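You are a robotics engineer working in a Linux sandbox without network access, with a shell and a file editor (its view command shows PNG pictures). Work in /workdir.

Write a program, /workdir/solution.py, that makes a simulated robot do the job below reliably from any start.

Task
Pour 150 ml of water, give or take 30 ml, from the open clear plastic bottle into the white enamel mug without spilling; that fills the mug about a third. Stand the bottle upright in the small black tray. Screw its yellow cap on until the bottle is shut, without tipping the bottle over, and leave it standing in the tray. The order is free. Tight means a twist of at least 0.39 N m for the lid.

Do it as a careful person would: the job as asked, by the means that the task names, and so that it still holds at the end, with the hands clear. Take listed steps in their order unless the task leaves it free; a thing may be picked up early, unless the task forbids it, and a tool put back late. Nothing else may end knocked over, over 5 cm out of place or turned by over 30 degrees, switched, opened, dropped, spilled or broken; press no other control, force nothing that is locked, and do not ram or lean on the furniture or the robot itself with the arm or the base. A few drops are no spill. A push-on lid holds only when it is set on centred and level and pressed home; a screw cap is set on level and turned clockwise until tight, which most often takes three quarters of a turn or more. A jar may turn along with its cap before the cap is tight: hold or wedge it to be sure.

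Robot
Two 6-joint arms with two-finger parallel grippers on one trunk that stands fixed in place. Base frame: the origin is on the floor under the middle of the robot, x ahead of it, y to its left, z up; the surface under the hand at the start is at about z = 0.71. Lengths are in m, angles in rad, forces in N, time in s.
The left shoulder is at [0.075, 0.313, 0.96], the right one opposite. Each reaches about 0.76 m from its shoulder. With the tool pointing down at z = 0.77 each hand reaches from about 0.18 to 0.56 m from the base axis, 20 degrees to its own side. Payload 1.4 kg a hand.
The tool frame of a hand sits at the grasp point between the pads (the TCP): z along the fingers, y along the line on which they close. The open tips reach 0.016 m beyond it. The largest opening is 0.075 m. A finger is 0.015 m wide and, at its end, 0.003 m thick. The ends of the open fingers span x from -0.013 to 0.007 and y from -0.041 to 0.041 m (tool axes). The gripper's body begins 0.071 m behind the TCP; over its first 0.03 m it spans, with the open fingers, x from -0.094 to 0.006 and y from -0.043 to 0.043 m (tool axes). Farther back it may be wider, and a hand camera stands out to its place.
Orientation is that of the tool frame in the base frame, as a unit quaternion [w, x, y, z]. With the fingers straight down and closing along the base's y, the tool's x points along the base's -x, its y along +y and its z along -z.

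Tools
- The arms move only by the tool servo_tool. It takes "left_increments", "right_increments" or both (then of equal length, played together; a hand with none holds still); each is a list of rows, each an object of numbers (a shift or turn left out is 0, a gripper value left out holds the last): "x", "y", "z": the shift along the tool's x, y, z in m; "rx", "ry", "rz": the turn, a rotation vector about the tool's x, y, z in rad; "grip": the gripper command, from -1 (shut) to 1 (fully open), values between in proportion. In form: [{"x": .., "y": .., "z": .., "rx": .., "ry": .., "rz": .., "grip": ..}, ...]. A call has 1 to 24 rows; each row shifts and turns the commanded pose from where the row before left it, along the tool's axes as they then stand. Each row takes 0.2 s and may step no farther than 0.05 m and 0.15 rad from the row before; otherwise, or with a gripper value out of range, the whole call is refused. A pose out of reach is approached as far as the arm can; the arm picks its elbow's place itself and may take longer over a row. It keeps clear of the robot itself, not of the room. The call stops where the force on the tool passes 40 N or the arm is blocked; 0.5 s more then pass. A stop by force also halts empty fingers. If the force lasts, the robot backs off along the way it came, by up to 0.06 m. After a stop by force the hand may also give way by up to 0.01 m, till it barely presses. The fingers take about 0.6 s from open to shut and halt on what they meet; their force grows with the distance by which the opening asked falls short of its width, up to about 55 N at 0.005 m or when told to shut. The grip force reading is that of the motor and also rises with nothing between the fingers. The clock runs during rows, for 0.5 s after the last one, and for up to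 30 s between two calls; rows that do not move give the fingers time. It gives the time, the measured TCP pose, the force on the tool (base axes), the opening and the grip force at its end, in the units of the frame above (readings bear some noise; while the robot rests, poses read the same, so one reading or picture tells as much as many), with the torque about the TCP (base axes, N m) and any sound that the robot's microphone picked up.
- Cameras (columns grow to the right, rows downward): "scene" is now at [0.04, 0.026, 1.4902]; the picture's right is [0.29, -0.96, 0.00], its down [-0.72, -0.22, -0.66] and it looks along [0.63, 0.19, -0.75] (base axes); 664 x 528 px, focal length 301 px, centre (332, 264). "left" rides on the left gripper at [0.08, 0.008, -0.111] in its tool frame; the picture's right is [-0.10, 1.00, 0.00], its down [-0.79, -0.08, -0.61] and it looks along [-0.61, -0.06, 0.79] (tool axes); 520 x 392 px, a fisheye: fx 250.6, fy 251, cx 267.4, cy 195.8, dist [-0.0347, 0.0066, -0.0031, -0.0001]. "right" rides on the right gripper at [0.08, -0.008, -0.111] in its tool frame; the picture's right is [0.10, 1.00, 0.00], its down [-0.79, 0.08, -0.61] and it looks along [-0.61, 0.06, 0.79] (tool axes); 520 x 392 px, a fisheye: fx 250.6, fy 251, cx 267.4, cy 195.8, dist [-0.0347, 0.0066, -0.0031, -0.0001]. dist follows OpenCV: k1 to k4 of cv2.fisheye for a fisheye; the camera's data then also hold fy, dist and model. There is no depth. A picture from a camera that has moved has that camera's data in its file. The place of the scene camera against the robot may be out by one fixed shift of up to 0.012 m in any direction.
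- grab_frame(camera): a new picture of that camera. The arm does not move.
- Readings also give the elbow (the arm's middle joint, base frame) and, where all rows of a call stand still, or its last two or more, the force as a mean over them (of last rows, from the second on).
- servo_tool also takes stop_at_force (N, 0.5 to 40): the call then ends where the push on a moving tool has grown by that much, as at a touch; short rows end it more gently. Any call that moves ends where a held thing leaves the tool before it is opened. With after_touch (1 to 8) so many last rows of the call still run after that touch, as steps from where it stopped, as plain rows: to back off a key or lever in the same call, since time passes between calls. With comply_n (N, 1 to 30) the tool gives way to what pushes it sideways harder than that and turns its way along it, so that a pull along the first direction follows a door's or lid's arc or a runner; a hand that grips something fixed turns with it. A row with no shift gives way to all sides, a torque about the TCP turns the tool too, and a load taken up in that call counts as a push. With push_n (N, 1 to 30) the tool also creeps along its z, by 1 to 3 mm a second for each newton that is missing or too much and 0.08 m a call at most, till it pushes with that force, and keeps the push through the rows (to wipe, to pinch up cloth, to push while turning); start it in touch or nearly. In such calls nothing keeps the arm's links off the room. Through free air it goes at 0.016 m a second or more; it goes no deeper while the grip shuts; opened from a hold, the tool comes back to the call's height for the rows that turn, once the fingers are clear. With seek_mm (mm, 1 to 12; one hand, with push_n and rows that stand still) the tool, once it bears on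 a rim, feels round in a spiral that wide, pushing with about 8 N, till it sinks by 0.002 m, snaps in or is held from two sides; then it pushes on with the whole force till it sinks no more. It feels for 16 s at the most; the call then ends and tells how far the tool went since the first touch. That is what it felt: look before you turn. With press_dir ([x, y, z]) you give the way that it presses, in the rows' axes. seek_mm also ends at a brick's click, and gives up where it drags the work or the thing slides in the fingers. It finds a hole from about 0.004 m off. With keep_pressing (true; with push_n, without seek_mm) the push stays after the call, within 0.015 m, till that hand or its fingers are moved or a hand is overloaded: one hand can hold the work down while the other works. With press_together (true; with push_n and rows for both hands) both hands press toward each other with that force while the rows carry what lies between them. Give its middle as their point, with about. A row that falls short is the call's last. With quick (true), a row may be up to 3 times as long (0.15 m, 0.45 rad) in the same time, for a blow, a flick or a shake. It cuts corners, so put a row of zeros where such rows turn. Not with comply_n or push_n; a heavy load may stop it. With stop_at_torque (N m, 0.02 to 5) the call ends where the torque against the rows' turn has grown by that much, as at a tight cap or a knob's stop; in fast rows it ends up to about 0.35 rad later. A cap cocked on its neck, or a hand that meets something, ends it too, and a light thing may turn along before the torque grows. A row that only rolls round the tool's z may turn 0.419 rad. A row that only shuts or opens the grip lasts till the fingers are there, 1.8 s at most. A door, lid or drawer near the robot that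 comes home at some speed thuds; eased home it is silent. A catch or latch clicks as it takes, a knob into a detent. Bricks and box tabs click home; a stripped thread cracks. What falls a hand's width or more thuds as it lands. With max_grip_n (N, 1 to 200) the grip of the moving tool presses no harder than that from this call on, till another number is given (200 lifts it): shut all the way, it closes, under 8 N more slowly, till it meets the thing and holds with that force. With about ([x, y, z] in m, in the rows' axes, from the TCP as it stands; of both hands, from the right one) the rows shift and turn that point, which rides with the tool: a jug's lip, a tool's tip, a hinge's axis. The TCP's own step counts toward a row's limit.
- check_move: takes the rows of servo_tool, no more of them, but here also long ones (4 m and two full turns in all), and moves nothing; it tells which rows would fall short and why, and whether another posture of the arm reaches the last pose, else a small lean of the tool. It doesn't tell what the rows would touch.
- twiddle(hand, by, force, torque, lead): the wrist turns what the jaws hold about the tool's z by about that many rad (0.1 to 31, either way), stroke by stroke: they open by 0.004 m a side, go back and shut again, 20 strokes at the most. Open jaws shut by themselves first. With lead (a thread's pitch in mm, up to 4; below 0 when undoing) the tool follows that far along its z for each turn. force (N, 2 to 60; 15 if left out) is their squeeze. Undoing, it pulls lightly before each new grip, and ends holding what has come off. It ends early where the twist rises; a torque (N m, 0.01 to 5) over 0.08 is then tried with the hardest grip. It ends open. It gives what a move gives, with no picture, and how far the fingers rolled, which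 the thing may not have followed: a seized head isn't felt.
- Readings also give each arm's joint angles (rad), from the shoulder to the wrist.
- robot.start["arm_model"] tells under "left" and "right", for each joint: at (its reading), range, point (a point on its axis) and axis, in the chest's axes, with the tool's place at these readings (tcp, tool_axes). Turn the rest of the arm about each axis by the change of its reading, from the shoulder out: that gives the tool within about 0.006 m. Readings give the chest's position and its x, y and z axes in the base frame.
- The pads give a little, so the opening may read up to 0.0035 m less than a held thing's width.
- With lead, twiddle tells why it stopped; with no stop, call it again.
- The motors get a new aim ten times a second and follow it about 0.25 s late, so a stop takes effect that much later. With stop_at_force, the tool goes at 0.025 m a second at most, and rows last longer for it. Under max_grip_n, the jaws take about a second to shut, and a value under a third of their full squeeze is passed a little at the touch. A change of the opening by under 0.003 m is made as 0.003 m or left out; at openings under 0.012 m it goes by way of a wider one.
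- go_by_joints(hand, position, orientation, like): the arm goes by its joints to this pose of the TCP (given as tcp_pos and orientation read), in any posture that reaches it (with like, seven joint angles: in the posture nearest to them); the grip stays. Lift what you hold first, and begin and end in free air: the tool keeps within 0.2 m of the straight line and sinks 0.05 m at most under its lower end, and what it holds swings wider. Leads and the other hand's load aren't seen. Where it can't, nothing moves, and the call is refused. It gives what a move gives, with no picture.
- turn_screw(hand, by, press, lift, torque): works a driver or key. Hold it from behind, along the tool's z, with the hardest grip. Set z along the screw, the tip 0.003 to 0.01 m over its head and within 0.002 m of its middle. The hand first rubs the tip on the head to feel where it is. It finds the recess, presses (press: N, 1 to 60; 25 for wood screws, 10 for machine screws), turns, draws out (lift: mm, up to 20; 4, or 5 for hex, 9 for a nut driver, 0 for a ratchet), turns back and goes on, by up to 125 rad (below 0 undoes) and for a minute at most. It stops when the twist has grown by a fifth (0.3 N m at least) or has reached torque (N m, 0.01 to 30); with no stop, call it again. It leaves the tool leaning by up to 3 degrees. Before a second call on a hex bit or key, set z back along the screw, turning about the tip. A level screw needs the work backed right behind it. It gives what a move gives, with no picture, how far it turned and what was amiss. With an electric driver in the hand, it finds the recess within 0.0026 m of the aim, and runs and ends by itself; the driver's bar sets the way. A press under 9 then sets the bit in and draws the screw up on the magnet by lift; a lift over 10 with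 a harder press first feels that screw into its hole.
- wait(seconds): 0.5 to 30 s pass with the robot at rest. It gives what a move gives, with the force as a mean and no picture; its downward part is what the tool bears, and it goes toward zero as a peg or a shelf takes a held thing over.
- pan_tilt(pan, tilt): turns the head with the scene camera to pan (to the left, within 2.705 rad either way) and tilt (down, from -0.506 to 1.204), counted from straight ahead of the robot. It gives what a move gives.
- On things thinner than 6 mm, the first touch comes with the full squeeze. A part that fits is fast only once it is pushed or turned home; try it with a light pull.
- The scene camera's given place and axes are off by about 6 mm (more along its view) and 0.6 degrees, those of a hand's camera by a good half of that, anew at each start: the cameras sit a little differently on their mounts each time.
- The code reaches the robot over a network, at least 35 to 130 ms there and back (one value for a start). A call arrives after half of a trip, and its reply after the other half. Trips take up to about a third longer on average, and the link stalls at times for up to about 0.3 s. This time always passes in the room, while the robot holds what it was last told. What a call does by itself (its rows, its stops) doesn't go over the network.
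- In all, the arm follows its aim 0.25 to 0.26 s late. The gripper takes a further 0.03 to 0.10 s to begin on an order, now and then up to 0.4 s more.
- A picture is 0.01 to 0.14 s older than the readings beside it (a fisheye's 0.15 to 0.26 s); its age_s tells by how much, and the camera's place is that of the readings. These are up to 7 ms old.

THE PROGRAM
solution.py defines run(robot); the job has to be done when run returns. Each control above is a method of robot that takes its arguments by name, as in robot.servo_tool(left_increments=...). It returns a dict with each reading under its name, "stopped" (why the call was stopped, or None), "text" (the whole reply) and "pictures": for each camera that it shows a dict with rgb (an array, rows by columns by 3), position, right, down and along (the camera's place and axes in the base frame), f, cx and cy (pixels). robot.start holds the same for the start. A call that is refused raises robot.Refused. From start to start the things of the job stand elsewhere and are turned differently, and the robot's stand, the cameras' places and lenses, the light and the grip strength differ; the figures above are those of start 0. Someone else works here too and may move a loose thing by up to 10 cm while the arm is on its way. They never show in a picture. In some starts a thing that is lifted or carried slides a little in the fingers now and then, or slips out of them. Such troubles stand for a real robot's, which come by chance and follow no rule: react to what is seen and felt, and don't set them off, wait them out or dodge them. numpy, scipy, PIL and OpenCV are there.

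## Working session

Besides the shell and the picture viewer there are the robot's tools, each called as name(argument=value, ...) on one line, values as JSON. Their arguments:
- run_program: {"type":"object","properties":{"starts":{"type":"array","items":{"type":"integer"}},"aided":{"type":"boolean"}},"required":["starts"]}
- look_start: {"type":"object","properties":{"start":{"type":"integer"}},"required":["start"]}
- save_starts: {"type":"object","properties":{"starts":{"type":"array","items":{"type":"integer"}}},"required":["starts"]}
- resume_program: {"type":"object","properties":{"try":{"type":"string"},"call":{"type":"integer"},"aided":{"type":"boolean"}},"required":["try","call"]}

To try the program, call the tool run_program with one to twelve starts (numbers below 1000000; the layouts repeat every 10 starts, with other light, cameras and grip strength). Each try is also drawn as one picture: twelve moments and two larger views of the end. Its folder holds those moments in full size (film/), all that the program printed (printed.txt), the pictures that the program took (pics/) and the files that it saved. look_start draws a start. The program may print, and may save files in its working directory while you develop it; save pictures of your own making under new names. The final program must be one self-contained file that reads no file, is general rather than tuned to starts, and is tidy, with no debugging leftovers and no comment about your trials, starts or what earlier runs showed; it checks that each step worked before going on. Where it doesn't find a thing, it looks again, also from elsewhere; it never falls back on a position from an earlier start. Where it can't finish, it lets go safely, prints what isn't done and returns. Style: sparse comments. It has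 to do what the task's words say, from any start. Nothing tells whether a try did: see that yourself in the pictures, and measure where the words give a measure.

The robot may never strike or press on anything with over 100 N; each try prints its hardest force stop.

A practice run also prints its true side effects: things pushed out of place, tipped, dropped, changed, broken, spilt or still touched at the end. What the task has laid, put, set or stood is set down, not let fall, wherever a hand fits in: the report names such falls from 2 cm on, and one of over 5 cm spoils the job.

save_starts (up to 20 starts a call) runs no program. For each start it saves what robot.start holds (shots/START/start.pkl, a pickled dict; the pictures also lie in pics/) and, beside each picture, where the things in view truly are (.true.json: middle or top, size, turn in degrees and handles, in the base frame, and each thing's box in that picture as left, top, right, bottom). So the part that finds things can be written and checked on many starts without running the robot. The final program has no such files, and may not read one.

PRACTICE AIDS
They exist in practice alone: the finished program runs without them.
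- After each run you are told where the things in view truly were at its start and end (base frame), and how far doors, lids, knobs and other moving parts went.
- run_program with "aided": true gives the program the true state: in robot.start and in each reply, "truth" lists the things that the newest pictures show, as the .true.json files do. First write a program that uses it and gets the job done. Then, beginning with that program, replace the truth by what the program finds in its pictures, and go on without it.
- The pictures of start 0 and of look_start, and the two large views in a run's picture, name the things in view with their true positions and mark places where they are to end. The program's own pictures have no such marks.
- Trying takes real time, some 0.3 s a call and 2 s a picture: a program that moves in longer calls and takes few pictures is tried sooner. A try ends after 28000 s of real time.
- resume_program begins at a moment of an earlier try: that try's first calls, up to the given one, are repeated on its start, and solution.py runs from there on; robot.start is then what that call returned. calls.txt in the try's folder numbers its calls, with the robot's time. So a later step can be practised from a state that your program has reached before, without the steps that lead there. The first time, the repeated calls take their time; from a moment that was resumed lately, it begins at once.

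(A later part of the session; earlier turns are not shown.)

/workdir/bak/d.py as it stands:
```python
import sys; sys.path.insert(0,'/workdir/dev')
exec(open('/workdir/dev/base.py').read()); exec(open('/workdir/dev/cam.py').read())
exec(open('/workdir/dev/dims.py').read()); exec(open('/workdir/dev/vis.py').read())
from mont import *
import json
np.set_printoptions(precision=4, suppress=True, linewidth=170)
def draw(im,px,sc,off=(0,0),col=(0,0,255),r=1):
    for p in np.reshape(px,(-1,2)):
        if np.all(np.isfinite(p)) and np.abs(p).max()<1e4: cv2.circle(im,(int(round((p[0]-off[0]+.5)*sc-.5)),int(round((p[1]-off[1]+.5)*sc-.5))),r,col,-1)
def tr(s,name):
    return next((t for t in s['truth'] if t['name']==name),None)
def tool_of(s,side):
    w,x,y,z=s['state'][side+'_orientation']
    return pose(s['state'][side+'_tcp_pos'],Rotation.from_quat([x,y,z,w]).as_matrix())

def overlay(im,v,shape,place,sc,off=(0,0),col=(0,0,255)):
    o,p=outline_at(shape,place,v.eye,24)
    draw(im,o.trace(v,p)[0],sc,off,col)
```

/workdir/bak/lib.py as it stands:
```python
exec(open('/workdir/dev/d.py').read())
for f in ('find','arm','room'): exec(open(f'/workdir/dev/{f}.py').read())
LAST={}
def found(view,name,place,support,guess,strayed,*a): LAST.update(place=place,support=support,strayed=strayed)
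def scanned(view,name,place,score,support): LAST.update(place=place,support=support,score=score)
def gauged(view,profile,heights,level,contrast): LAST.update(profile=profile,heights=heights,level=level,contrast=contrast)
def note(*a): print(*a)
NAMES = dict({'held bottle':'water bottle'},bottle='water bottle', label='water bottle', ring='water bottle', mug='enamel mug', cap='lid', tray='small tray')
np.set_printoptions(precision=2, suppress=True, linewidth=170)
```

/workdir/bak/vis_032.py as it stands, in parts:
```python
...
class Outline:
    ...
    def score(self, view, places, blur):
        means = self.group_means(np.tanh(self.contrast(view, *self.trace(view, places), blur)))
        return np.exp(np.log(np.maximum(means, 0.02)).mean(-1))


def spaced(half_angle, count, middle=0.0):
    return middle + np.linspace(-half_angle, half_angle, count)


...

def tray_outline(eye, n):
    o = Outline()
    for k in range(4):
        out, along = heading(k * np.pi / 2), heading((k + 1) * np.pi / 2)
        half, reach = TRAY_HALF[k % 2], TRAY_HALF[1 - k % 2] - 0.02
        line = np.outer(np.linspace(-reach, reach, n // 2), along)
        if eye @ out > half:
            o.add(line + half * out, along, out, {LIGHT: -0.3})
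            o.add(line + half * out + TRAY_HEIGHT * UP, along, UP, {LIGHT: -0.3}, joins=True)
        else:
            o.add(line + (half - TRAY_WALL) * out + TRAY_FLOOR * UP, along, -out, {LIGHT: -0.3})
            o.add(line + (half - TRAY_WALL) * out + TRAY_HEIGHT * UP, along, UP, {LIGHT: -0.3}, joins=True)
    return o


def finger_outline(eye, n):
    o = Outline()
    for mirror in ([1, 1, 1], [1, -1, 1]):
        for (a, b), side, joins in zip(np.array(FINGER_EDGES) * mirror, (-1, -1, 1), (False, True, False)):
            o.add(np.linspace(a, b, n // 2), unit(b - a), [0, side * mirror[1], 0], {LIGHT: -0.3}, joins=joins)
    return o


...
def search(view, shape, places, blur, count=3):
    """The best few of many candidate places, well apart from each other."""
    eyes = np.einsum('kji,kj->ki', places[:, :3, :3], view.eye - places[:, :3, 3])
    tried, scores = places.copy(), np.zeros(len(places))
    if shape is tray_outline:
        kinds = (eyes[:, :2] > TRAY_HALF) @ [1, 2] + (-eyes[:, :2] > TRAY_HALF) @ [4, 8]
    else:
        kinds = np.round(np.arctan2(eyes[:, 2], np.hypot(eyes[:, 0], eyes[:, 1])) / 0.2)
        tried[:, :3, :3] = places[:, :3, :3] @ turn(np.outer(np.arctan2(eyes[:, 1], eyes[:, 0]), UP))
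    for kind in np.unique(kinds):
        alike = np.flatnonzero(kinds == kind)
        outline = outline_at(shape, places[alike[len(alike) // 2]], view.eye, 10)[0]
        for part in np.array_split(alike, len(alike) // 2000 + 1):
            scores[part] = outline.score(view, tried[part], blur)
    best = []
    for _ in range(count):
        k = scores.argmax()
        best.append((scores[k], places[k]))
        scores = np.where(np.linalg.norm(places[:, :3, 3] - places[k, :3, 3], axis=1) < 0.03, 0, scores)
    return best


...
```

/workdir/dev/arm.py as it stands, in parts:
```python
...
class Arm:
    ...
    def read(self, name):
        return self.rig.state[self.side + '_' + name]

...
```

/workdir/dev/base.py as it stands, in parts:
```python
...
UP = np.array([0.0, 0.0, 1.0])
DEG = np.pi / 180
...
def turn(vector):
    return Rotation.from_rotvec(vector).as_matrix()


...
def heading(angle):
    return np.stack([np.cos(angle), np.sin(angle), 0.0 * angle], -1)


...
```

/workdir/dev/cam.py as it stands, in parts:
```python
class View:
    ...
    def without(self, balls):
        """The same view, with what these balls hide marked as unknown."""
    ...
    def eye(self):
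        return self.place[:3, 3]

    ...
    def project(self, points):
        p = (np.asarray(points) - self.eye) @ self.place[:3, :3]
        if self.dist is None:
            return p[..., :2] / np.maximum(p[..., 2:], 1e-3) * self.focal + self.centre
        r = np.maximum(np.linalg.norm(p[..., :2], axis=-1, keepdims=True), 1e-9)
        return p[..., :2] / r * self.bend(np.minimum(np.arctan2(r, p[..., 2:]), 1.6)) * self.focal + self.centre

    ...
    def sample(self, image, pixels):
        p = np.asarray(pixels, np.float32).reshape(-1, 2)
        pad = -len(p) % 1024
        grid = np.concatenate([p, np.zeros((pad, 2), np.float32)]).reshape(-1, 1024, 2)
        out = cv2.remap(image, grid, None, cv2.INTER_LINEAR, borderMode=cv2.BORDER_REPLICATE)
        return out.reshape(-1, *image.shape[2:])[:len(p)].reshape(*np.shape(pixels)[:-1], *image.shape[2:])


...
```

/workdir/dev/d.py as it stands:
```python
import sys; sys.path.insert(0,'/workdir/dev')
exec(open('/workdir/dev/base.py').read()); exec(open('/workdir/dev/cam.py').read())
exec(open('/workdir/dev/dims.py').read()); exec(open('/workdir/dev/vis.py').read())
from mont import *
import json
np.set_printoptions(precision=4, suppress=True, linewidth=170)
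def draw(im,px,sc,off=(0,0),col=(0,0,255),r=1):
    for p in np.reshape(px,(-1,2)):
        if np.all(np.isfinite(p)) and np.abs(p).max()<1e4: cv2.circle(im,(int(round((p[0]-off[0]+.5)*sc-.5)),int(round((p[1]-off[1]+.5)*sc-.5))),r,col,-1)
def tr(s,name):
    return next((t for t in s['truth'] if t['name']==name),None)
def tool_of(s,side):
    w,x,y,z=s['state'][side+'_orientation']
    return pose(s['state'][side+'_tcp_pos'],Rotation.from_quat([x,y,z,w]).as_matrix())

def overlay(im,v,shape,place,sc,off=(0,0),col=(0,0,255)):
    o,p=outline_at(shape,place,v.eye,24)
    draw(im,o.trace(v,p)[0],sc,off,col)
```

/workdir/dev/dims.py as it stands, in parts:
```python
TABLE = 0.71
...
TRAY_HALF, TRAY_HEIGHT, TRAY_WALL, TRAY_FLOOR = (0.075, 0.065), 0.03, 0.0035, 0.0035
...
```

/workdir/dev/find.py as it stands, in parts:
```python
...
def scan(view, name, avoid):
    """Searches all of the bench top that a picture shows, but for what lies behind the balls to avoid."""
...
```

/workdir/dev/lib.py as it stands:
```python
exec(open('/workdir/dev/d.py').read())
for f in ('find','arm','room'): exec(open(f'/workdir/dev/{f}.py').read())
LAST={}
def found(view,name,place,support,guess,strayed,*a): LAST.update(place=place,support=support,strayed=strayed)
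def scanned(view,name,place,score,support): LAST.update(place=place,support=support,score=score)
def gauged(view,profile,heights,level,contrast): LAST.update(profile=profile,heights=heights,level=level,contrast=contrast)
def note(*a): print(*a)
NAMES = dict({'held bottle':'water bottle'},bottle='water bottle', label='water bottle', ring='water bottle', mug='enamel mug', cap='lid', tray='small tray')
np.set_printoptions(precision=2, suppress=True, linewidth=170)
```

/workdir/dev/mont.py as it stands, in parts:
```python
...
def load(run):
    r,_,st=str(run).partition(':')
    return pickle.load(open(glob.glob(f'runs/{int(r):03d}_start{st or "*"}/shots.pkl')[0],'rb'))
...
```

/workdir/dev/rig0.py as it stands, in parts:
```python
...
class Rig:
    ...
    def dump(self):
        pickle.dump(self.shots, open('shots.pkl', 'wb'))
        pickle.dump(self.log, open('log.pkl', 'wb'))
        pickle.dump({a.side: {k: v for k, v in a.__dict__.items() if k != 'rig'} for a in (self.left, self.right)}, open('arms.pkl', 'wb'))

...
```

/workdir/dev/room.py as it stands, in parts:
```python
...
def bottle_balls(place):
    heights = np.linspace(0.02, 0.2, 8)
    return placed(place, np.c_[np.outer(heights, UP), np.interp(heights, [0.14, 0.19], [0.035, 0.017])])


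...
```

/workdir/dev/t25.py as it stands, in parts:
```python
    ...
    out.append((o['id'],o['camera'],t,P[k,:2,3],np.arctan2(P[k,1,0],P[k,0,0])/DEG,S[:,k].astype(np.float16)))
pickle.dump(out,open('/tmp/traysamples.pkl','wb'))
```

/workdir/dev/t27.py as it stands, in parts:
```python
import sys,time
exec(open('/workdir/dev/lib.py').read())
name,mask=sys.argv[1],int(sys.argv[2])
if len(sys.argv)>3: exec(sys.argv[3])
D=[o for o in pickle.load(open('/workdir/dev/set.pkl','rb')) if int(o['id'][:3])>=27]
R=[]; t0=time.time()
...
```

```bash
cd /workdir && cat > dev/t28.py <<'EOF'
exec(open('/workdir/dev/lib.py').read())
O={o['id']:o for o in pickle.load(open('/workdir/dev/set.pkl','rb'))}
D=pickle.load(open('/tmp/traysamples.pkl','rb')); out=[]
old={}; exec(open('/workdir/bak/vis_032.py').read().split('def tray_outline')[1].split('def finger')[0].join(['def old_outline','']))
for id,cam,t,xy,yaw,S in D:
    o=O[id]; v=View(o['pic'],o['place'])
    if 'bottle' in ' '.join(o['names']):
        p=scan(v,[n for n in o['names'] if 'bottle' in n][0],[])
        if p is not None: v=v.without(bottle_balls(p))
    P=np.tile(np.eye(4),(len(xy),1,1)); P[:,:3,:3]=turn(np.outer(yaw*DEG,UP)); P[:,:2,3]=xy; P[:,2,3]=TABLE
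    C=[]
    for k in range(4):
        o_, along = heading(k * np.pi / 2), heading((k + 1) * np.pi / 2)
        wall = np.outer(spaced(TRAY_HALF[1 - k % 2] - 0.018, 7), along) + (TRAY_HALF[k % 2] - TRAY_WALL / 2) * o_+.015*UP
        C.append(v.sample(v.clear,v.project(wall@np.swapaxes(P[:, :3, :3], 1, 2) + P[:, None, :3, 3])))
    eyes = np.einsum('kji,kj->ki', P[:, :3, :3], v.eye - P[:, :3, 3]); kinds = (eyes[:, :2] > TRAY_HALF) @ [1, 2] + (-eyes[:, :2] > TRAY_HALF) @ [4, 8]; E=np.zeros(len(P))
    for kind in np.unique(kinds):
        a=np.flatnonzero(kinds==kind); E[a]=old_outline(eyes[a[len(a)//2]],14).score(v,P[a],1.2 if cam=='scene' else 1.9)
    out.append((id,cam,t,xy,yaw,S,np.swapaxes(C,0,1).astype(np.float16),E))
pickle.dump(out,open('/tmp/traysamples2.pkl','wb'))
EOF
python3 dev/t28.py; cat > dev/t26.py <<'EOF'
import pickle,numpy as np
np.set_printoptions(precision=2,suppress=True)
D=pickle.load(open('/tmp/traysamples2.pkl','rb'))
def geo(s,f=.1): return np.exp(np.log(np.maximum(s+f,.02)).mean(1))-f
def mm(x,C,least=2.8): return (x*C).sum(2)/np.maximum(C.sum(2),least)
def rough(x,C): w=C[...,1:]*C[...,:-1]; return (np.minimum(np.abs(np.diff(x,axis=2)),.4)*w).sum((1,2))/w.sum((1,2)).clip(1)
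V={'edge':lambda i,m,o,C,E:E}
for c in (0,.05,0.1):
  for s in (.2,.35):
      V[f'c{c} s{s}']=lambda i,m,o,C,E,c=c,s=s:geo(mm(np.tanh((np.minimum(i+c,o)-m)/s),C))
      V[f'c{c} s{s} E']=lambda i,m,o,C,E,c=c,s=s:np.sqrt(geo(mm(np.tanh((np.minimum(i+c,o)-m)/s),C)).clip(0)*E)
V['prod']=lambda i,m,o,C,E:np.sqrt(geo(mm(np.tanh((np.minimum(i,o)-m)/.3),C)).clip(0)*geo(mm(np.tanh((o-m)/.3),C)).clip(0))
V['rough']=lambda i,m,o,C,E:geo(mm(np.tanh((np.minimum(i+.05,o)-m)/.3),C))*np.exp(-2*rough(o,C)-2*rough(m,C))
V['arith']=lambda i,m,o,C,E:geo(mm(np.tanh((np.minimum(i,o)-m)/.3),C),.4)
for n,f in V.items():
    R=[]
    for id,cam,t,xy,yaw,S,C,E in D:
        sc=f(*S.astype(np.float32),C.astype(np.float32),E); near=np.hypot(*(xy-t['centre'][:2]).T)<(.03 if cam=='scene' else .06)
        a=np.argmax(sc*near); b=np.argmax(sc*(np.hypot(*(xy-xy[a]).T)>.025))
        R.append((sc[a]/sc[b],sc[a],sc[b],id))
    R.sort(); A=np.array([r[:3] for r in R])
    print(n,'ratio',np.percentile(A[:,0],[0,3,10,50]),'true',np.percentile(A[:,1],[0,5,50]),'false',np.percentile(A[:,2],[50,95,100]),[r[3] for r in R[:3]])
EOF
python3 dev/t26.py
```

```text
edge ratio [0.68 0.86 0.97 1.38] true [0.2  0.25 0.34] false [0.26 0.31 0.37] ['028:24:55', '032:41:11', '028:24:0']
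c0 s0.2 ratio [1.2  1.5  1.87 3.2 ] true [0.34 0.43 0.82] false [0.24 0.32 0.38] ['032:39:67', '032:34:102', '032:34:103']
c0 s0.2 E ratio [1.05 1.2  1.41 2.58] true [0.21 0.26 0.51] false [0.19 0.24 0.36] ['029:29:12', '032:34:67', '032:39:11']
c0 s0.35 ratio [1.27 1.42 2.01 3.39] true [0.29 0.37 0.73] false [0.21 0.26 0.31] ['032:34:102', '032:34:12', '032:34:17']
c0 s0.35 E ratio [1.11 1.26 1.49 2.6 ] true [0.2  0.26 0.47] false [0.17 0.23 0.31] ['032:34:67', '032:34:102', '028:24:55']
c0.05 s0.2 ratio [1.09 1.32 1.62 2.51] true [0.39 0.51 0.84] false [0.33 0.4  0.42] ['032:39:67', '028:29:11', '032:34:102']
c0.05 s0.2 E ratio [1.03 1.13 1.22 2.23] true [0.22 0.27 0.52] false [0.21 0.28 0.38] ['032:34:67', '029:29:12', '032:39:11']
c0.05 s0.35 ratio [1.25 1.41 1.75 2.86] true [0.39 0.43 0.76] false [0.25 0.33 0.37] ['032:34:102', '032:34:17', '032:34:12']
c0.05 s0.35 E ratio [1.08 1.22 1.4  2.41] true [0.21 0.27 0.48] false [0.19 0.26 0.33] ['032:34:67', '028:24:55', '032:34:102']
c0.1 s0.2 ratio [0.88 1.29 1.47 2.16] true [0.4  0.57 0.86] false [0.4  0.47 0.52] ['032:39:67', '032:38:11', '028:29:11']
c0.1 s0.2 E ratio [0.88 1.04 1.14 2.05] true [0.22 0.29 0.52] false [0.24 0.31 0.39] ['028:29:11', '029:29:12', '032:39:11']
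c0.1 s0.35 ratio [1.23 1.39 1.62 2.5 ] true [0.45 0.48 0.78] false [0.3  0.38 0.4 ] ['032:38:11', '032:39:67', '032:38:12']
c0.1 s0.35 E ratio [1.1 1.2 1.3 2.2] true [0.21 0.29 0.5 ] false [0.21 0.28 0.34] ['032:34:67', '032:39:11', '028:29:11']
prod ratio [1.17 1.32 1.58 2.62] true [0.43 0.48 0.81] false [0.3  0.38 0.42] ['032:34:102', '032:38:11', '032:34:12']
rough ratio [1.39 1.62 1.79 2.97] true [0.31 0.33 0.6 ] false [0.19 0.22 0.23] ['028:29:11', '029:29:12', '032:34:102']
arith ratio [1.23 1.52 1.74 2.77] true [0.35 0.43 0.77] false [0.27 0.31 0.34] ['032:34:103', '032:34:102', '032:34:12']
```

```bash
cd /workdir; wc -l dev/{base,dims,cam,vis,find,arm,room,job,dbg}.py; cat dev/base.py dev/dims.py dev/cam.py
```

```text
   92 dev/base.py
   11 dev/dims.py
   74 dev/cam.py
  260 dev/vis.py
   73 dev/find.py
  176 dev/arm.py
  197 dev/room.py
  588 dev/job.py
   75 dev/dbg.py
 1546 total
import copy
import time  #D
import cv2
import numpy as np
from scipy import ndimage
from scipy.spatial.transform import Rotation

UP = np.array([0.0, 0.0, 1.0])
DEG = np.pi / 180
LEVEL_TOOL = np.array([[0.0, 0.0, 1.0], [0.0, 1.0, 0.0], [-1.0, 0.0, 0.0]])

SHOULDER, UPPER_ARM, FOREARM, WRIST = 0.02, 0.264, (0.245, 0.06), 0.074
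HAND = np.array([0.044, 0.0, 0.1663])
JOINT_LOW = np.array([-2.5, -1.536, 0.035, -1.536, -1.536, -2.059])
JOINT_HIGH = np.array([2.5, 2.059, 3.054, 1.536, 1.536, 2.059])


def unit(v):
    v = np.asarray(v, float)
    return v / np.linalg.norm(v, axis=-1, keepdims=True)


def turn(vector):
    return Rotation.from_rotvec(vector).as_matrix()


def turn_vector(matrix):
    return Rotation.from_matrix(matrix).as_rotvec()


def heading(angle):
    return np.stack([np.cos(angle), np.sin(angle), 0.0 * angle], -1)


def pose(position, axes=np.eye(3)):
    t = np.eye(4)
    t[:3, :3], t[:3, 3] = axes, position
    return t


def apply(t, points):
    return np.asarray(points) @ t[:3, :3].T + t[:3, 3]


def inverse(t):
    return pose(-t[:3, :3].T @ t[:3, 3], t[:3, :3].T)


def shifted(t, shift):
    return pose(t[:3, 3] + shift, t[:3, :3])


def turned_about(t, point, vector):
    r = turn(vector)
    return pose(point + r @ (t[:3, 3] - point), r @ t[:3, :3])


def tool_axes(yaw, pitch, roll=0.0):
    return turn(yaw * UP) @ turn([0, pitch, 0]) @ turn([roll, 0, 0]) @ LEVEL_TOOL


def blend(a, b, s):
    r = a[:3, :3] @ turn(s * turn_vector(a[:3, :3].T @ b[:3, :3]))
    return pose((1 - s) * a[:3, 3] + s * b[:3, 3], r)


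def joints_for(base, t):
    w = t[:3, 3] - t[:3, :3] @ HAND - base
    yaw = np.arctan2(w[1], w[0])
    m = turn(-yaw * UP) @ t[:3, :3] @ LEVEL_TOOL.T
    pitch, swing, roll = np.arctan2(-m[2, 0], m[0, 0]), np.arcsin(np.clip(m[1, 0], -1, 1)), np.arctan2(-m[1, 2], m[1, 1])
    out, up = np.hypot(w[0], w[1]) - SHOULDER - WRIST * np.cos(pitch), w[2] + WRIST * np.sin(pitch)
    span, fore = np.hypot(out, up), np.hypot(*FOREARM)
    slack = UPPER_ARM + fore - span
    span = np.clip(span, 0.02, UPPER_ARM + fore)
    at_shoulder = np.arccos(np.clip((UPPER_ARM ** 2 + span ** 2 - fore ** 2) / (2 * UPPER_ARM * span), -1, 1))
    at_elbow = np.arccos(np.clip((UPPER_ARM ** 2 + fore ** 2 - span ** 2) / (2 * UPPER_ARM * fore), -1, 1))
    lean = np.arctan2(out, up) - at_shoulder
    elbow = np.pi - at_elbow + np.arctan2(FOREARM[1], FOREARM[0])
    q = np.array([yaw, lean, elbow, pitch - (lean + elbow - np.pi / 2), swing, roll])
    return q, min(slack, 0.1 * np.min(q - JOINT_LOW), 0.1 * np.min(JOINT_HIGH - q))


def chain(base, q):
    t = pose(base, turn(q[0] * UP)) @ pose([SHOULDER, 0, 0], turn([0, q[1], 0]))
    frames = [t]
    for offset, vector in (([0, 0, UPPER_ARM], [0, q[2] - np.pi / 2, 0]), ([FOREARM[0], 0, FOREARM[1]], [0, q[3], 0]),
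                           ([WRIST, 0, 0], [0, 0, q[4]]), ([0, 0, 0], [q[5], 0, 0])):
        t = t @ pose(offset, turn(vector))
        frames.append(t)
    frames.append(t @ pose(LEVEL_TOOL @ HAND, LEVEL_TOOL))
    return frames

TABLE = 0.71
BOTTLE_RADIUS, BOTTLE_HEIGHT, LABEL_FOOT, LABEL_LINE, SQUEEZED = 0.0327, 0.213, 0.0618, 0.1108, 0.961
RING_RADIUS, RING_HEIGHT, RING_HALF = 0.0153, 0.1987, (0.0006, 0.0022)
MUG_RIM, RIM_HALF, MUG_WALL, MUG_HEIGHT = 0.043, 0.0016, 0.0406, 0.08
MUG_BORE, MUG_FLOOR = 0.0393, 0.003
CAP_RADIUS, CAP_TOP, CAP_HEIGHT, CAP_SEAT = 0.0158, 0.0152, 0.0127, 0.205
TRAY_HALF, TRAY_HEIGHT, TRAY_WALL, TRAY_FLOOR = (0.075, 0.065), 0.03, 0.0035, 0.0035
FINGER_EDGES = (((0.003, 0.0375, 0.0148), (-0.004, 0.0375, 0.0148)),
                ((-0.008, 0.0376, 0.0124), (-0.037, 0.0401, -0.0112)),
                ((0.005, 0.0417, 0.0128), (0.005, 0.045, -0.0052)))


class View:
    def __init__(self, picture, place=None):
        self.rgb = picture['rgb']
        axes = np.array([picture['right'], picture['down'], picture['along']], float).T
        self.place = pose(picture['position'], Rotation.from_matrix(axes).as_matrix()) if place is None else place
        self.focal = np.array([picture['f'], picture.get('fy', picture['f'])], float)
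        self.centre = np.array([picture['cx'], picture['cy']], float) - 0.5
        self.dist = np.array(picture['dist'], float) if picture.get('model') == 'fisheye' else None
        self.cache, self.clear = {}, np.ones(self.rgb.shape[:2], np.float32)

    def within(self, frame):
        view = copy.copy(self)
        view.place = inverse(frame) @ self.place
        return view

    def without(self, balls):
        """The same view, with what these balls hide marked as unknown."""
        view = copy.copy(self)
        view.clear = self.clear.copy()
        for ball in balls[(balls[:, :3] - self.eye) @ self.place[:3, 2] > 0.05]:
            radius = ball[3] * self.focal[0] / np.linalg.norm(ball[:3] - self.eye)
            cv2.circle(view.clear, self.project(ball[:3]).round().astype(int).tolist(), int(radius + 1), 0.0, -1)
        return view

    def maps(self, blur):
        if blur not in self.cache:
            self.cache[blur] = colour_maps(self.rgb, blur)
        return self.cache[blur]

    def inside(self, pixels, margin=2):
        return ((pixels > margin) & (pixels < np.array(self.rgb.shape[1::-1]) - 1 - margin)).all(-1)

    @property
    def eye(self):
        return self.place[:3, 3]

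    def bend(self, angle):
        a2 = angle * angle
        return angle * (1 + a2 * (self.dist[0] + a2 * (self.dist[1] + a2 * (self.dist[2] + a2 * self.dist[3]))))

    def project(self, points):
        p = (np.asarray(points) - self.eye) @ self.place[:3, :3]
        if self.dist is None:
            return p[..., :2] / np.maximum(p[..., 2:], 1e-3) * self.focal + self.centre
        r = np.maximum(np.linalg.norm(p[..., :2], axis=-1, keepdims=True), 1e-9)
        return p[..., :2] / r * self.bend(np.minimum(np.arctan2(r, p[..., 2:]), 1.6)) * self.focal + self.centre

    def rays(self, pixels):
        m = (np.asarray(pixels, float) - self.centre) / self.focal
        if self.dist is None:
            return unit(np.concatenate([m, np.ones_like(m[..., :1])], -1)) @ self.place[:3, :3].T
        r = np.maximum(np.linalg.norm(m, axis=-1, keepdims=True), 1e-9)
        angle = r.copy()
        for _ in range(8):
            angle = angle + r - self.bend(angle)
        return np.concatenate([m / r * np.sin(angle), np.cos(angle)], -1) @ self.place[:3, :3].T

    def on_level(self, pixels, height):
        d = self.rays(pixels)
        return self.eye + d * (height - self.eye[2]) / np.minimum(d[..., 2:], -1e-3)

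    def sample(self, image, pixels):
        p = np.asarray(pixels, np.float32).reshape(-1, 2)
        pad = -len(p) % 1024
        grid = np.concatenate([p, np.zeros((pad, 2), np.float32)]).reshape(-1, 1024, 2)
        out = cv2.remap(image, grid, None, cv2.INTER_LINEAR, borderMode=cv2.BORDER_REPLICATE)
        return out.reshape(-1, *image.shape[2:])[:len(p)].reshape(*np.shape(pixels)[:-1], *image.shape[2:])


def circle(radius, height, count=48):
    a = np.arange(count) * 2 * np.pi / count
    return np.stack([radius * np.cos(a), radius * np.sin(a), np.full(count, float(height))], -1)
```

```bash
cd /workdir; cat dev/vis.py dev/find.py
```

```text
LIGHT, GREEN, YELLOW, BLUE = range(4)
EDGE_ON = 0.3


def colour_maps(rgb, blur):
    r, g, b = cv2.split(cv2.GaussianBlur(rgb.astype(np.float32), (0, 0), blur))
    grey = (r + g + b) / 3
    return cv2.merge([grey, g - np.maximum(r, b), np.minimum(r, g) - b, b - (r + g) / 2])


class Outline:
    """Edges of a thing in its own frame. Cues {colour map: step}: going outward, one of them falls by about its step."""

    def __init__(self):
        self.rows, self.groups = [], 0

    def add(self, points, tangents, outward, cues, pad=0.0, joins=False):
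        self.groups += not joins
        gains = [1 / cues.get(colour, np.inf) for colour in range(4)]
        for p, t, o, w in zip(*np.broadcast_arrays(points, tangents, outward), np.broadcast_to(pad, len(points))):
            self.rows.append([*p, *t, *o, w, self.groups - 1, *gains])
        return self

    def arc(self, radius, height, angles, lift, cues, joins=False):
        out = heading(angles)
        return self.add(radius * out + height * UP, np.cross(UP, out), lift * UP, cues, joins=joins)

    def band(self, radius, height, angles, eye, half, sides, cues, joins=False):
        """A thin hoop, `half` being half its thickness and half its height; side 1 is its outer edge in the picture."""
        out = heading(angles)
        points, tangents = radius * out + height * UP, np.cross(UP, out)
        across = unit(np.cross(tangents, eye - points)) * (1 if eye[2] > height else -1)
        pad = np.hypot(half[0] * (across * out).sum(1), half[1] * across[:, 2])
        for k, side in enumerate(sides):
            self.add(points, tangents, side * across, cues, pad, joins or k > 0)
        return self

    def flanks(self, radius, heights, eye, cues, joins=False):
        a = np.arccos(min(radius / np.hypot(*eye[:2]), 0.9))
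        for s in (1, -1):
            self.add(radius * heading(s * a) + np.outer(heights, UP), UP, heading(s * a), cues, joins=joins or s < 0)
        return self

    def trace(self, view, places):
        e = np.array(self.rows)
        axes = np.swapaxes(places[..., :3, :3], -1, -2)
        points = e[:, :3] @ axes + places[..., None, :3, 3]
        pixels = view.project(points)
        along = view.project(points + 1e-3 * e[:, 3:6] @ axes) - pixels
        outward = view.project(points + 1e-3 * e[:, 6:9] @ axes) - pixels
        normals = unit(along[..., ::-1] * [1, -1] + 1e-9)
        normals *= np.where((normals * outward).sum(-1, keepdims=True) < 0, -1, 1)
        pad = e[:, 9] * view.focal[0] / np.linalg.norm(points - view.eye, axis=-1)
        return pixels + normals * np.where(pad > 0, np.hypot(pad, 0.8), 0)[..., None], normals

    def contrast(self, view, pixels, normals, blur, slide=0.0):
        gains = np.array(self.rows)[:, 11:]
        maps, at = view.maps(blur), pixels + slide * normals
        fall = view.sample(maps, at - 1.3 * blur * normals) - view.sample(maps, at + 1.3 * blur * normals)
        light = view.sample(view.maps(2.5), pixels)[..., LIGHT] + 20
        return np.where(gains == 0, -np.inf, fall * gains).max(-1) / light * view.inside(at)

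    def group_means(self, values, clear=1.0):
        member = np.array(self.rows)[:, 10, None] == np.arange(self.groups)
        return (values * clear) @ member / np.maximum((np.ones_like(values) * clear) @ member, 0.4 * member.sum(0))

    def score(self, view, places, blur):
        pixels, normals = self.trace(view, places)
        means = self.group_means(np.tanh(self.contrast(view, pixels, normals, blur)), view.sample(view.clear, pixels))
        return np.exp(np.log(np.maximum(means, 0.02)).mean(-1))


def spaced(half_angle, count, middle=0.0):
    return middle + np.linspace(-half_angle, half_angle, count)


def around(count):
    return (np.arange(count) + 0.5) * 2 * np.pi / count


def ring_outline(eye, n):
    o = Outline().band(RING_RADIUS, RING_HEIGHT, spaced(1.25, n // 2), eye, RING_HALF, (1, -1), {YELLOW: 0.18})
    slope = np.arctan2(eye[2] - RING_HEIGHT, np.hypot(*eye[:2]))
    if abs(slope) < 0.34:
        return o.flanks(RING_RADIUS + RING_HALF[0], RING_HEIGHT + spaced(0.0008, n // 6 + 1), eye, {YELLOW: 0.13}, joins=True)
    ends = np.linspace(1.3, np.interp(slope, [0.8, 1.2], [1.9, 3.0]), n // 4)
    return o.band(RING_RADIUS, RING_HEIGHT, np.r_[ends, -ends], eye, RING_HALF, (1,), {YELLOW: 0.13}, joins=True)


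def label_outline(eye, n, o=None):
    near = spaced(np.arccos(min(BOTTLE_RADIUS / np.hypot(*eye[:2]), 0.9)) - 0.3, n)
    o = (o or Outline()).arc(BOTTLE_RADIUS, LABEL_FOOT, near, -1, {GREEN: 0.12, LIGHT: -0.45})
    o.band(BOTTLE_RADIUS, LABEL_LINE, near, eye, (0, 0.0007), (1 if eye[2] > LABEL_LINE else -1,), {GREEN: 0.1, LIGHT: -0.25})
    heights = np.linspace(LABEL_FOOT + 0.002, LABEL_LINE - 0.004, n // 2)
    return o.flanks(BOTTLE_RADIUS, heights, eye, {LIGHT: 0.25, BLUE: 0.06, GREEN: 0.12})


def squeezed_outline(eye, n):
    o = label_outline(eye, n)
    for row in o.rows:
        row[1] *= SQUEEZED
    return o


def bottle_outline(eye, n):
    return label_outline(eye, n, ring_outline(eye, n))


def mug_outline(eye, n):
    rim = MUG_RIM, MUG_HEIGHT - RIM_HALF
    o = Outline().band(*rim, around(n), eye, (RIM_HALF, RIM_HALF), (-1,), {LIGHT: -0.25})
    o.band(*rim, spaced(1.0, n // 2), eye, (RIM_HALF, RIM_HALF), (1,), {LIGHT: -0.25}, joins=True)
    o.band(*rim, around(n), eye, (RIM_HALF, RIM_HALF), (1, -1), {BLUE: 0.04})
    return o.flanks(MUG_WALL, np.linspace(0.02, 0.055, n // 4 + 1), eye, {LIGHT: 0.2})


def cap_outline(eye, n, foot=0.0):
    top = foot + CAP_HEIGHT
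    o = Outline().flanks(CAP_RADIUS, np.linspace(foot + 0.003, top - 0.004, n // 4 + 1), eye, {YELLOW: 0.17})
    if foot:
        o.band(RING_RADIUS, RING_HEIGHT, spaced(1.1, n // 2), eye, RING_HALF, (1,), {YELLOW: 0.18})
    else:
        o.arc(CAP_RADIUS, 0, spaced(1.1, n // 2, 0 if eye[2] > 0 else np.pi), -1, {YELLOW: 0.25})
    o.arc(CAP_TOP, top, spaced(1.1, n // 2, np.pi if eye[2] > top else 0), 1, {YELLOW: 0.2})
    if 0 < eye[2] - top < 0.5 * np.hypot(*eye[:2]):
        o.arc(CAP_TOP, top, spaced(0.9, n // 3), 1, {YELLOW: 0.3, LIGHT: -0.4}, joins=True)
    return o


def capped_ring_outline(eye, n):
    return cap_outline(eye, n, CAP_SEAT)


def capped_bottle_outline(eye, n):
    return label_outline(eye, n, capped_ring_outline(eye, n))


def tray_outline(eye, n):
    o = Outline()
    for k in range(4):
        out, along = heading(k * np.pi / 2), heading((k + 1) * np.pi / 2)
        half, reach = TRAY_HALF[k % 2], TRAY_HALF[1 - k % 2] - 0.015
        line, facing_out = np.outer(np.linspace(-reach, reach, n), along), (eye @ out - half) / np.linalg.norm(eye)
        if facing_out > 0:
            o.add(line + half * out, along, out, {LIGHT: -0.3})
        else:
            o.add(line + (half - TRAY_WALL) * out + TRAY_HEIGHT * UP, along, out, {LIGHT: -0.25})
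        if facing_out > EDGE_ON:
            o.add(line + half * out + TRAY_HEIGHT * UP, along, UP, {LIGHT: -0.3}, joins=True)
        elif facing_out < -EDGE_ON:
            o.add(line + (half - TRAY_WALL) * out + TRAY_FLOOR * UP, along, -out, {LIGHT: -0.3}, joins=True)
    return o


def finger_outline(eye, n):
    o = Outline()
    for mirror in ([1, 1, 1], [1, -1, 1]):
        for (a, b), side, joins in zip(np.array(FINGER_EDGES) * mirror, (-1, -1, 1), (False, True, False)):
            o.add(np.linspace(a, b, n // 2), unit(b - a), [0, side * mirror[1], 0], {LIGHT: -0.3}, joins=joins)
    return o


def facing(place, eye):
    local = apply(inverse(place), eye)
    return place @ pose([0, 0, 0], turn(np.arctan2(local[1], local[0]) * UP))


def outline_at(shape, place, eye, n):
    if shape not in (tray_outline, finger_outline):
        place = facing(place, eye)
    return shape(apply(inverse(place), eye), n), place


def displaced(place, middle, x):
    turns, places = turn(x[:, 3:]), np.tile(np.eye(4), (len(x), 1, 1))
    places[:, :3, :3], places[:, :3, 3] = turns @ place[:3, :3], middle + x[:, :3] + turns @ (place[:3, 3] - middle)
    return places


def refine(view, shape, guess, middle, x, limits, reaches):
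    """Draws the outline onto the picture's edges from each offset x (shift, turn about middle) of guess."""
    first = displaced(guess, middle, x[:1])[0]
    outline, faced = outline_at(shape, first, view.eye, 24)
    start = guess @ inverse(first) @ faced
    for reach in reaches:
        pixels, normals = outline.trace(view, displaced(start, middle, x))
        steps = np.linspace(-reach, reach, 21)[:, None, None]
        contrast = outline.contrast(view, pixels, normals, 0.7 if reach < 4 else 1.2, steps[..., None])
        peak = (contrast * np.exp(-0.3 * (steps / reach) ** 2)).argmax(0)
        top = np.take_along_axis(contrast, peak[None], 0)[0]
        lobe = np.maximum(contrast - 0.75 * top, 0) * (np.abs(steps - steps[peak, 0, 0]) <= 1.5) + 1e-9
        misfit = offsets = (lobe * steps).sum(0) / lobe.sum(0)
        clear = view.sample(view.clear, pixels)
        weight = np.clip(1.4 * top - 0.4, 0, 1) * (peak > 0) * (peak < len(steps) - 1) * clear
        slopes = np.stack([((outline.trace(view, displaced(start, middle, x + d))[0] - pixels) * normals).sum(-1) / 1e-4
                           for d in np.eye(6) * 1e-4], -1)
        for soft in max(0.25 * reach, 0.5) * np.array([3, 2, 1, 1, 1, 1]):
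            weighted = np.swapaxes(slopes, 1, 2) * (2 * weight ** 2 / (1 + (misfit / soft) ** 2))[:, None]
            step = np.linalg.solve(weighted @ slopes + np.diag(limits ** -2), weighted @ offsets[..., None] - (x / limits ** 2)[..., None])
            misfit = offsets - (slopes @ step)[..., 0]
        x = x + step[..., 0]
    return x, outline.group_means(weight * (np.abs(misfit) < 1.0), clear)


def search(view, shape, places, blur, count=3):
    """The best few of many candidate places, well apart from each other."""
    eyes = np.einsum('kji,kj->ki', places[:, :3, :3], view.eye - places[:, :3, 3])
    tried, scores = places.copy(), np.zeros(len(places))
    if shape is tray_outline:
        facing_out = (np.c_[eyes[:, :2], -eyes[:, :2]] - TRAY_HALF * 2) / np.linalg.norm(eyes, axis=1, keepdims=True)
        kinds = np.digitize(facing_out, [-EDGE_ON, 0, EDGE_ON]) @ 4 ** np.arange(4)
    else:
        kinds = np.round(np.arctan2(eyes[:, 2], np.hypot(eyes[:, 0], eyes[:, 1])) / 0.2)
        tried[:, :3, :3] = places[:, :3, :3] @ turn(np.outer(np.arctan2(eyes[:, 1], eyes[:, 0]), UP))
    for kind in np.unique(kinds):
        alike = np.flatnonzero(kinds == kind)
        outline = outline_at(shape, places[alike[len(alike) // 2]], view.eye, 10)[0]
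        for part in np.array_split(alike, len(alike) // 2000 + 1):
            scores[part] = outline.score(view, tried[part], blur)
    best = []
    for _ in range(count):
        k = scores.argmax()
        best.append((scores[k], places[k]))
        scores = np.where(np.linalg.norm(places[:, :3, 3] - places[k, :3, 3], axis=1) < 0.03, 0, scores)
    return best


def spread_over(place, offsets):
    places = np.tile(place, (len(offsets), 1, 1))
    places[:, :3, 3] += offsets
    return places


def grid(*ranges):
    return np.stack(np.meshgrid(*ranges, indexing='ij'), -1).reshape(-1, len(ranges))


def locate(view, shape, guess, spread, lean, pivot=0.0):
    """Looks for the thing within spread (m) and lean (rad) of guess; gives its place and how well each part is seen."""
    random = np.random.default_rng(0)
    outline, start = outline_at(shape, guess, view.eye, 12)
    middle, limits = apply(guess, pivot * UP), np.r_[np.ones(3) * spread, np.ones(3) * lean]
    wide = np.max(spread) > 15 * np.linalg.norm(middle - view.eye) / view.focal[0]
    blur, tries, count = (2.5, 6000, 64) if wide else (2.0, 1000, 24)
    x = np.c_[random.uniform(-1.2, 1.2, (tries, 3)), np.zeros((tries, 3))] * limits
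    x *= np.minimum(np.linspace(0, 2, tries), 1)[:, None]
    pixels, normals = outline.trace(view, displaced(start, middle, x))
    scores = np.sqrt(outline.group_means(np.tanh(outline.contrast(view, pixels, normals, blur))).clip(0)).mean(-1)
    seeds = [0]
    while len(seeds) < count:
        scores = scores - (np.abs(pixels[:, ::4] - pixels[seeds[-1], ::4]).mean((1, 2)) < 1.0 * blur)
        seeds.append(scores.argmax())
    x = x[seeds]
    for keep, reaches in ((12, (8, 5, 3)[not wide:]), (1, (3, 2)), (1, (2, 1.5))):
        x, support = refine(view, shape, guess, middle, x, limits, reaches)
        best = np.argsort(0.01 * (x ** 2 / limits ** 2).sum(-1) - np.sqrt(support).mean(-1))[:keep]
        x, support = x[best], support[best]
    return displaced(guess, middle, x)[0], support[0]


SHAPES = {'bottle': (bottle_outline, 0.13, 0.36), 'label': (label_outline, 0.09, 0.56), 'held bottle': (squeezed_outline, 0.09, 0.56),
          'ring': (ring_outline, RING_HEIGHT, 0.42), 'mug': (mug_outline, 0.07, 0.45), 'cap': (cap_outline, 0.006, 0.4),
          'tray': (tray_outline, 0.015, 0.25), 'capped bottle': (capped_bottle_outline, 0.13, 0.36),
          'capped ring': (capped_ring_outline, RING_HEIGHT, 0.42)}


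def find(view, name, guess, spread, lean):
    shape, pivot, least_support = SHAPES[name]
    middle = apply(guess, pivot * UP)
    if not view.inside(view.project(middle)):
        return None
    place, support = locate(view, shape, guess, spread, lean, pivot)
    strayed = np.abs(apply(place, pivot * UP) - middle) / (np.ones(3) * spread)
    found(view, name, place, support, guess, strayed, spread, lean)  #D
    return place if support.mean() > least_support and strayed.max() < 1.6 else None


def scan(view, name, avoid):
    """Searches all of the bench top that a picture shows, but for what lies behind the balls to avoid."""
    shape, pivot, _ = SHAPES[name]
    far = view.dist is None
    step = 0.008 if name == 'tray' else 0.004
    spots = grid(np.arange(0.34, 0.88, step), np.arange(-0.45, 0.5, step), [TABLE])
    spots = spots[view.inside(view.project(spots), 8)]
    rays = unit(spots + pivot * UP - view.eye)
    for ball in avoid:
        clear = np.linalg.norm(np.cross(rays, ball[:3] - view.eye), axis=1) > ball[3]
        spots, rays = spots[clear], rays[clear]
    if not len(spots):
        return None
    turns = np.arange(0, 180, 12) * DEG if name == 'tray' else [0.0]
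    places = np.concatenate([spread_over(pose([0, 0, 0], turn(yaw * UP)), spots) for yaw in turns])
    spread, lean = ([0.006, 0.006, 0.0005], [0.003, 0.003, 0.15]) if far else ([0.012, 0.012, 0.01], [0.04, 0.04, 0.15])
    hits = [(score, *locate(view, shape, place, spread, lean))
            for score, place in search(view, shape, places, (1.2 if name == 'tray' else 0.9) * (1 if far else 1.6))]
    score, place, support = max(hits, key=lambda hit: hit[0] * hit[2].mean())
    scanned(view, name, place, score, support)  #D
    if score < 0.15 or support.mean() < 0.4:
        return None
    return pose(place[:3, 3] * [1, 1, 0] + TABLE * UP, turn(yaw_of(place) * UP))


class Gauge:
    """Reads the water in the mug: under water its far wall looks bluer than it did when empty."""
    HEIGHTS = np.arange(MUG_FLOOR - 0.004, 0.07, 0.0005)

    def __init__(self, view, mug):
        self.empty = self.far_wall(view, mug)

    def far_wall(self, view, mug):
        mug = facing(mug, view.eye)
        eye = apply(inverse(mug), view.eye)
        points = MUG_BORE * heading(spaced(1.0, 41, np.pi)) + self.HEIGHTS[:, None, None] * UP
        at_rim = points + (eye - points) * (MUG_HEIGHT - points[..., 2:]) / (eye[2] - points[..., 2:])
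        seen = (np.hypot(at_rim[..., 0], at_rim[..., 1]) < MUG_RIM - 0.006) | (at_rim[..., 0] < 0)
        rgb = view.sample(cv2.GaussianBlur(view.rgb.astype(np.float32), (0, 0), 0.7), view.project(apply(mug, points)))
        return np.ma.array(np.log((rgb[..., 2] + 10) / (rgb[..., 0] + 10)), mask=~seen)

    def read(self, view, mug):
        """The volume in ml; 0 while no waterline shows."""
        change = self.far_wall(view, mug) - self.empty
        rows = change.count(1) >= 6
        heights, profile = self.HEIGHTS[rows], np.ma.median(change[rows], axis=1).filled(0)
        below = np.array([np.median(profile[max(k - 16, 0):k - 3]) for k in range(5, len(profile) - 10)])
        above = np.array([np.median(profile[k + 3:k + 16]) for k in range(5, len(profile) - 10)])
        smooth = -np.gradient(ndimage.gaussian_filter1d(profile, 3, mode='nearest'))[5:-10]
        k = np.argmax(smooth * (below - above).clip(0))
        gauged(view, profile, heights, heights[k + 5], below[k] - above[k])  #D
        if below[k] - above[k] < 0.03:
            return 0.0
        return max(0.0, 1e6 * np.pi * MUG_BORE ** 2 * (heights[k + 5] - MUG_FLOOR))
```

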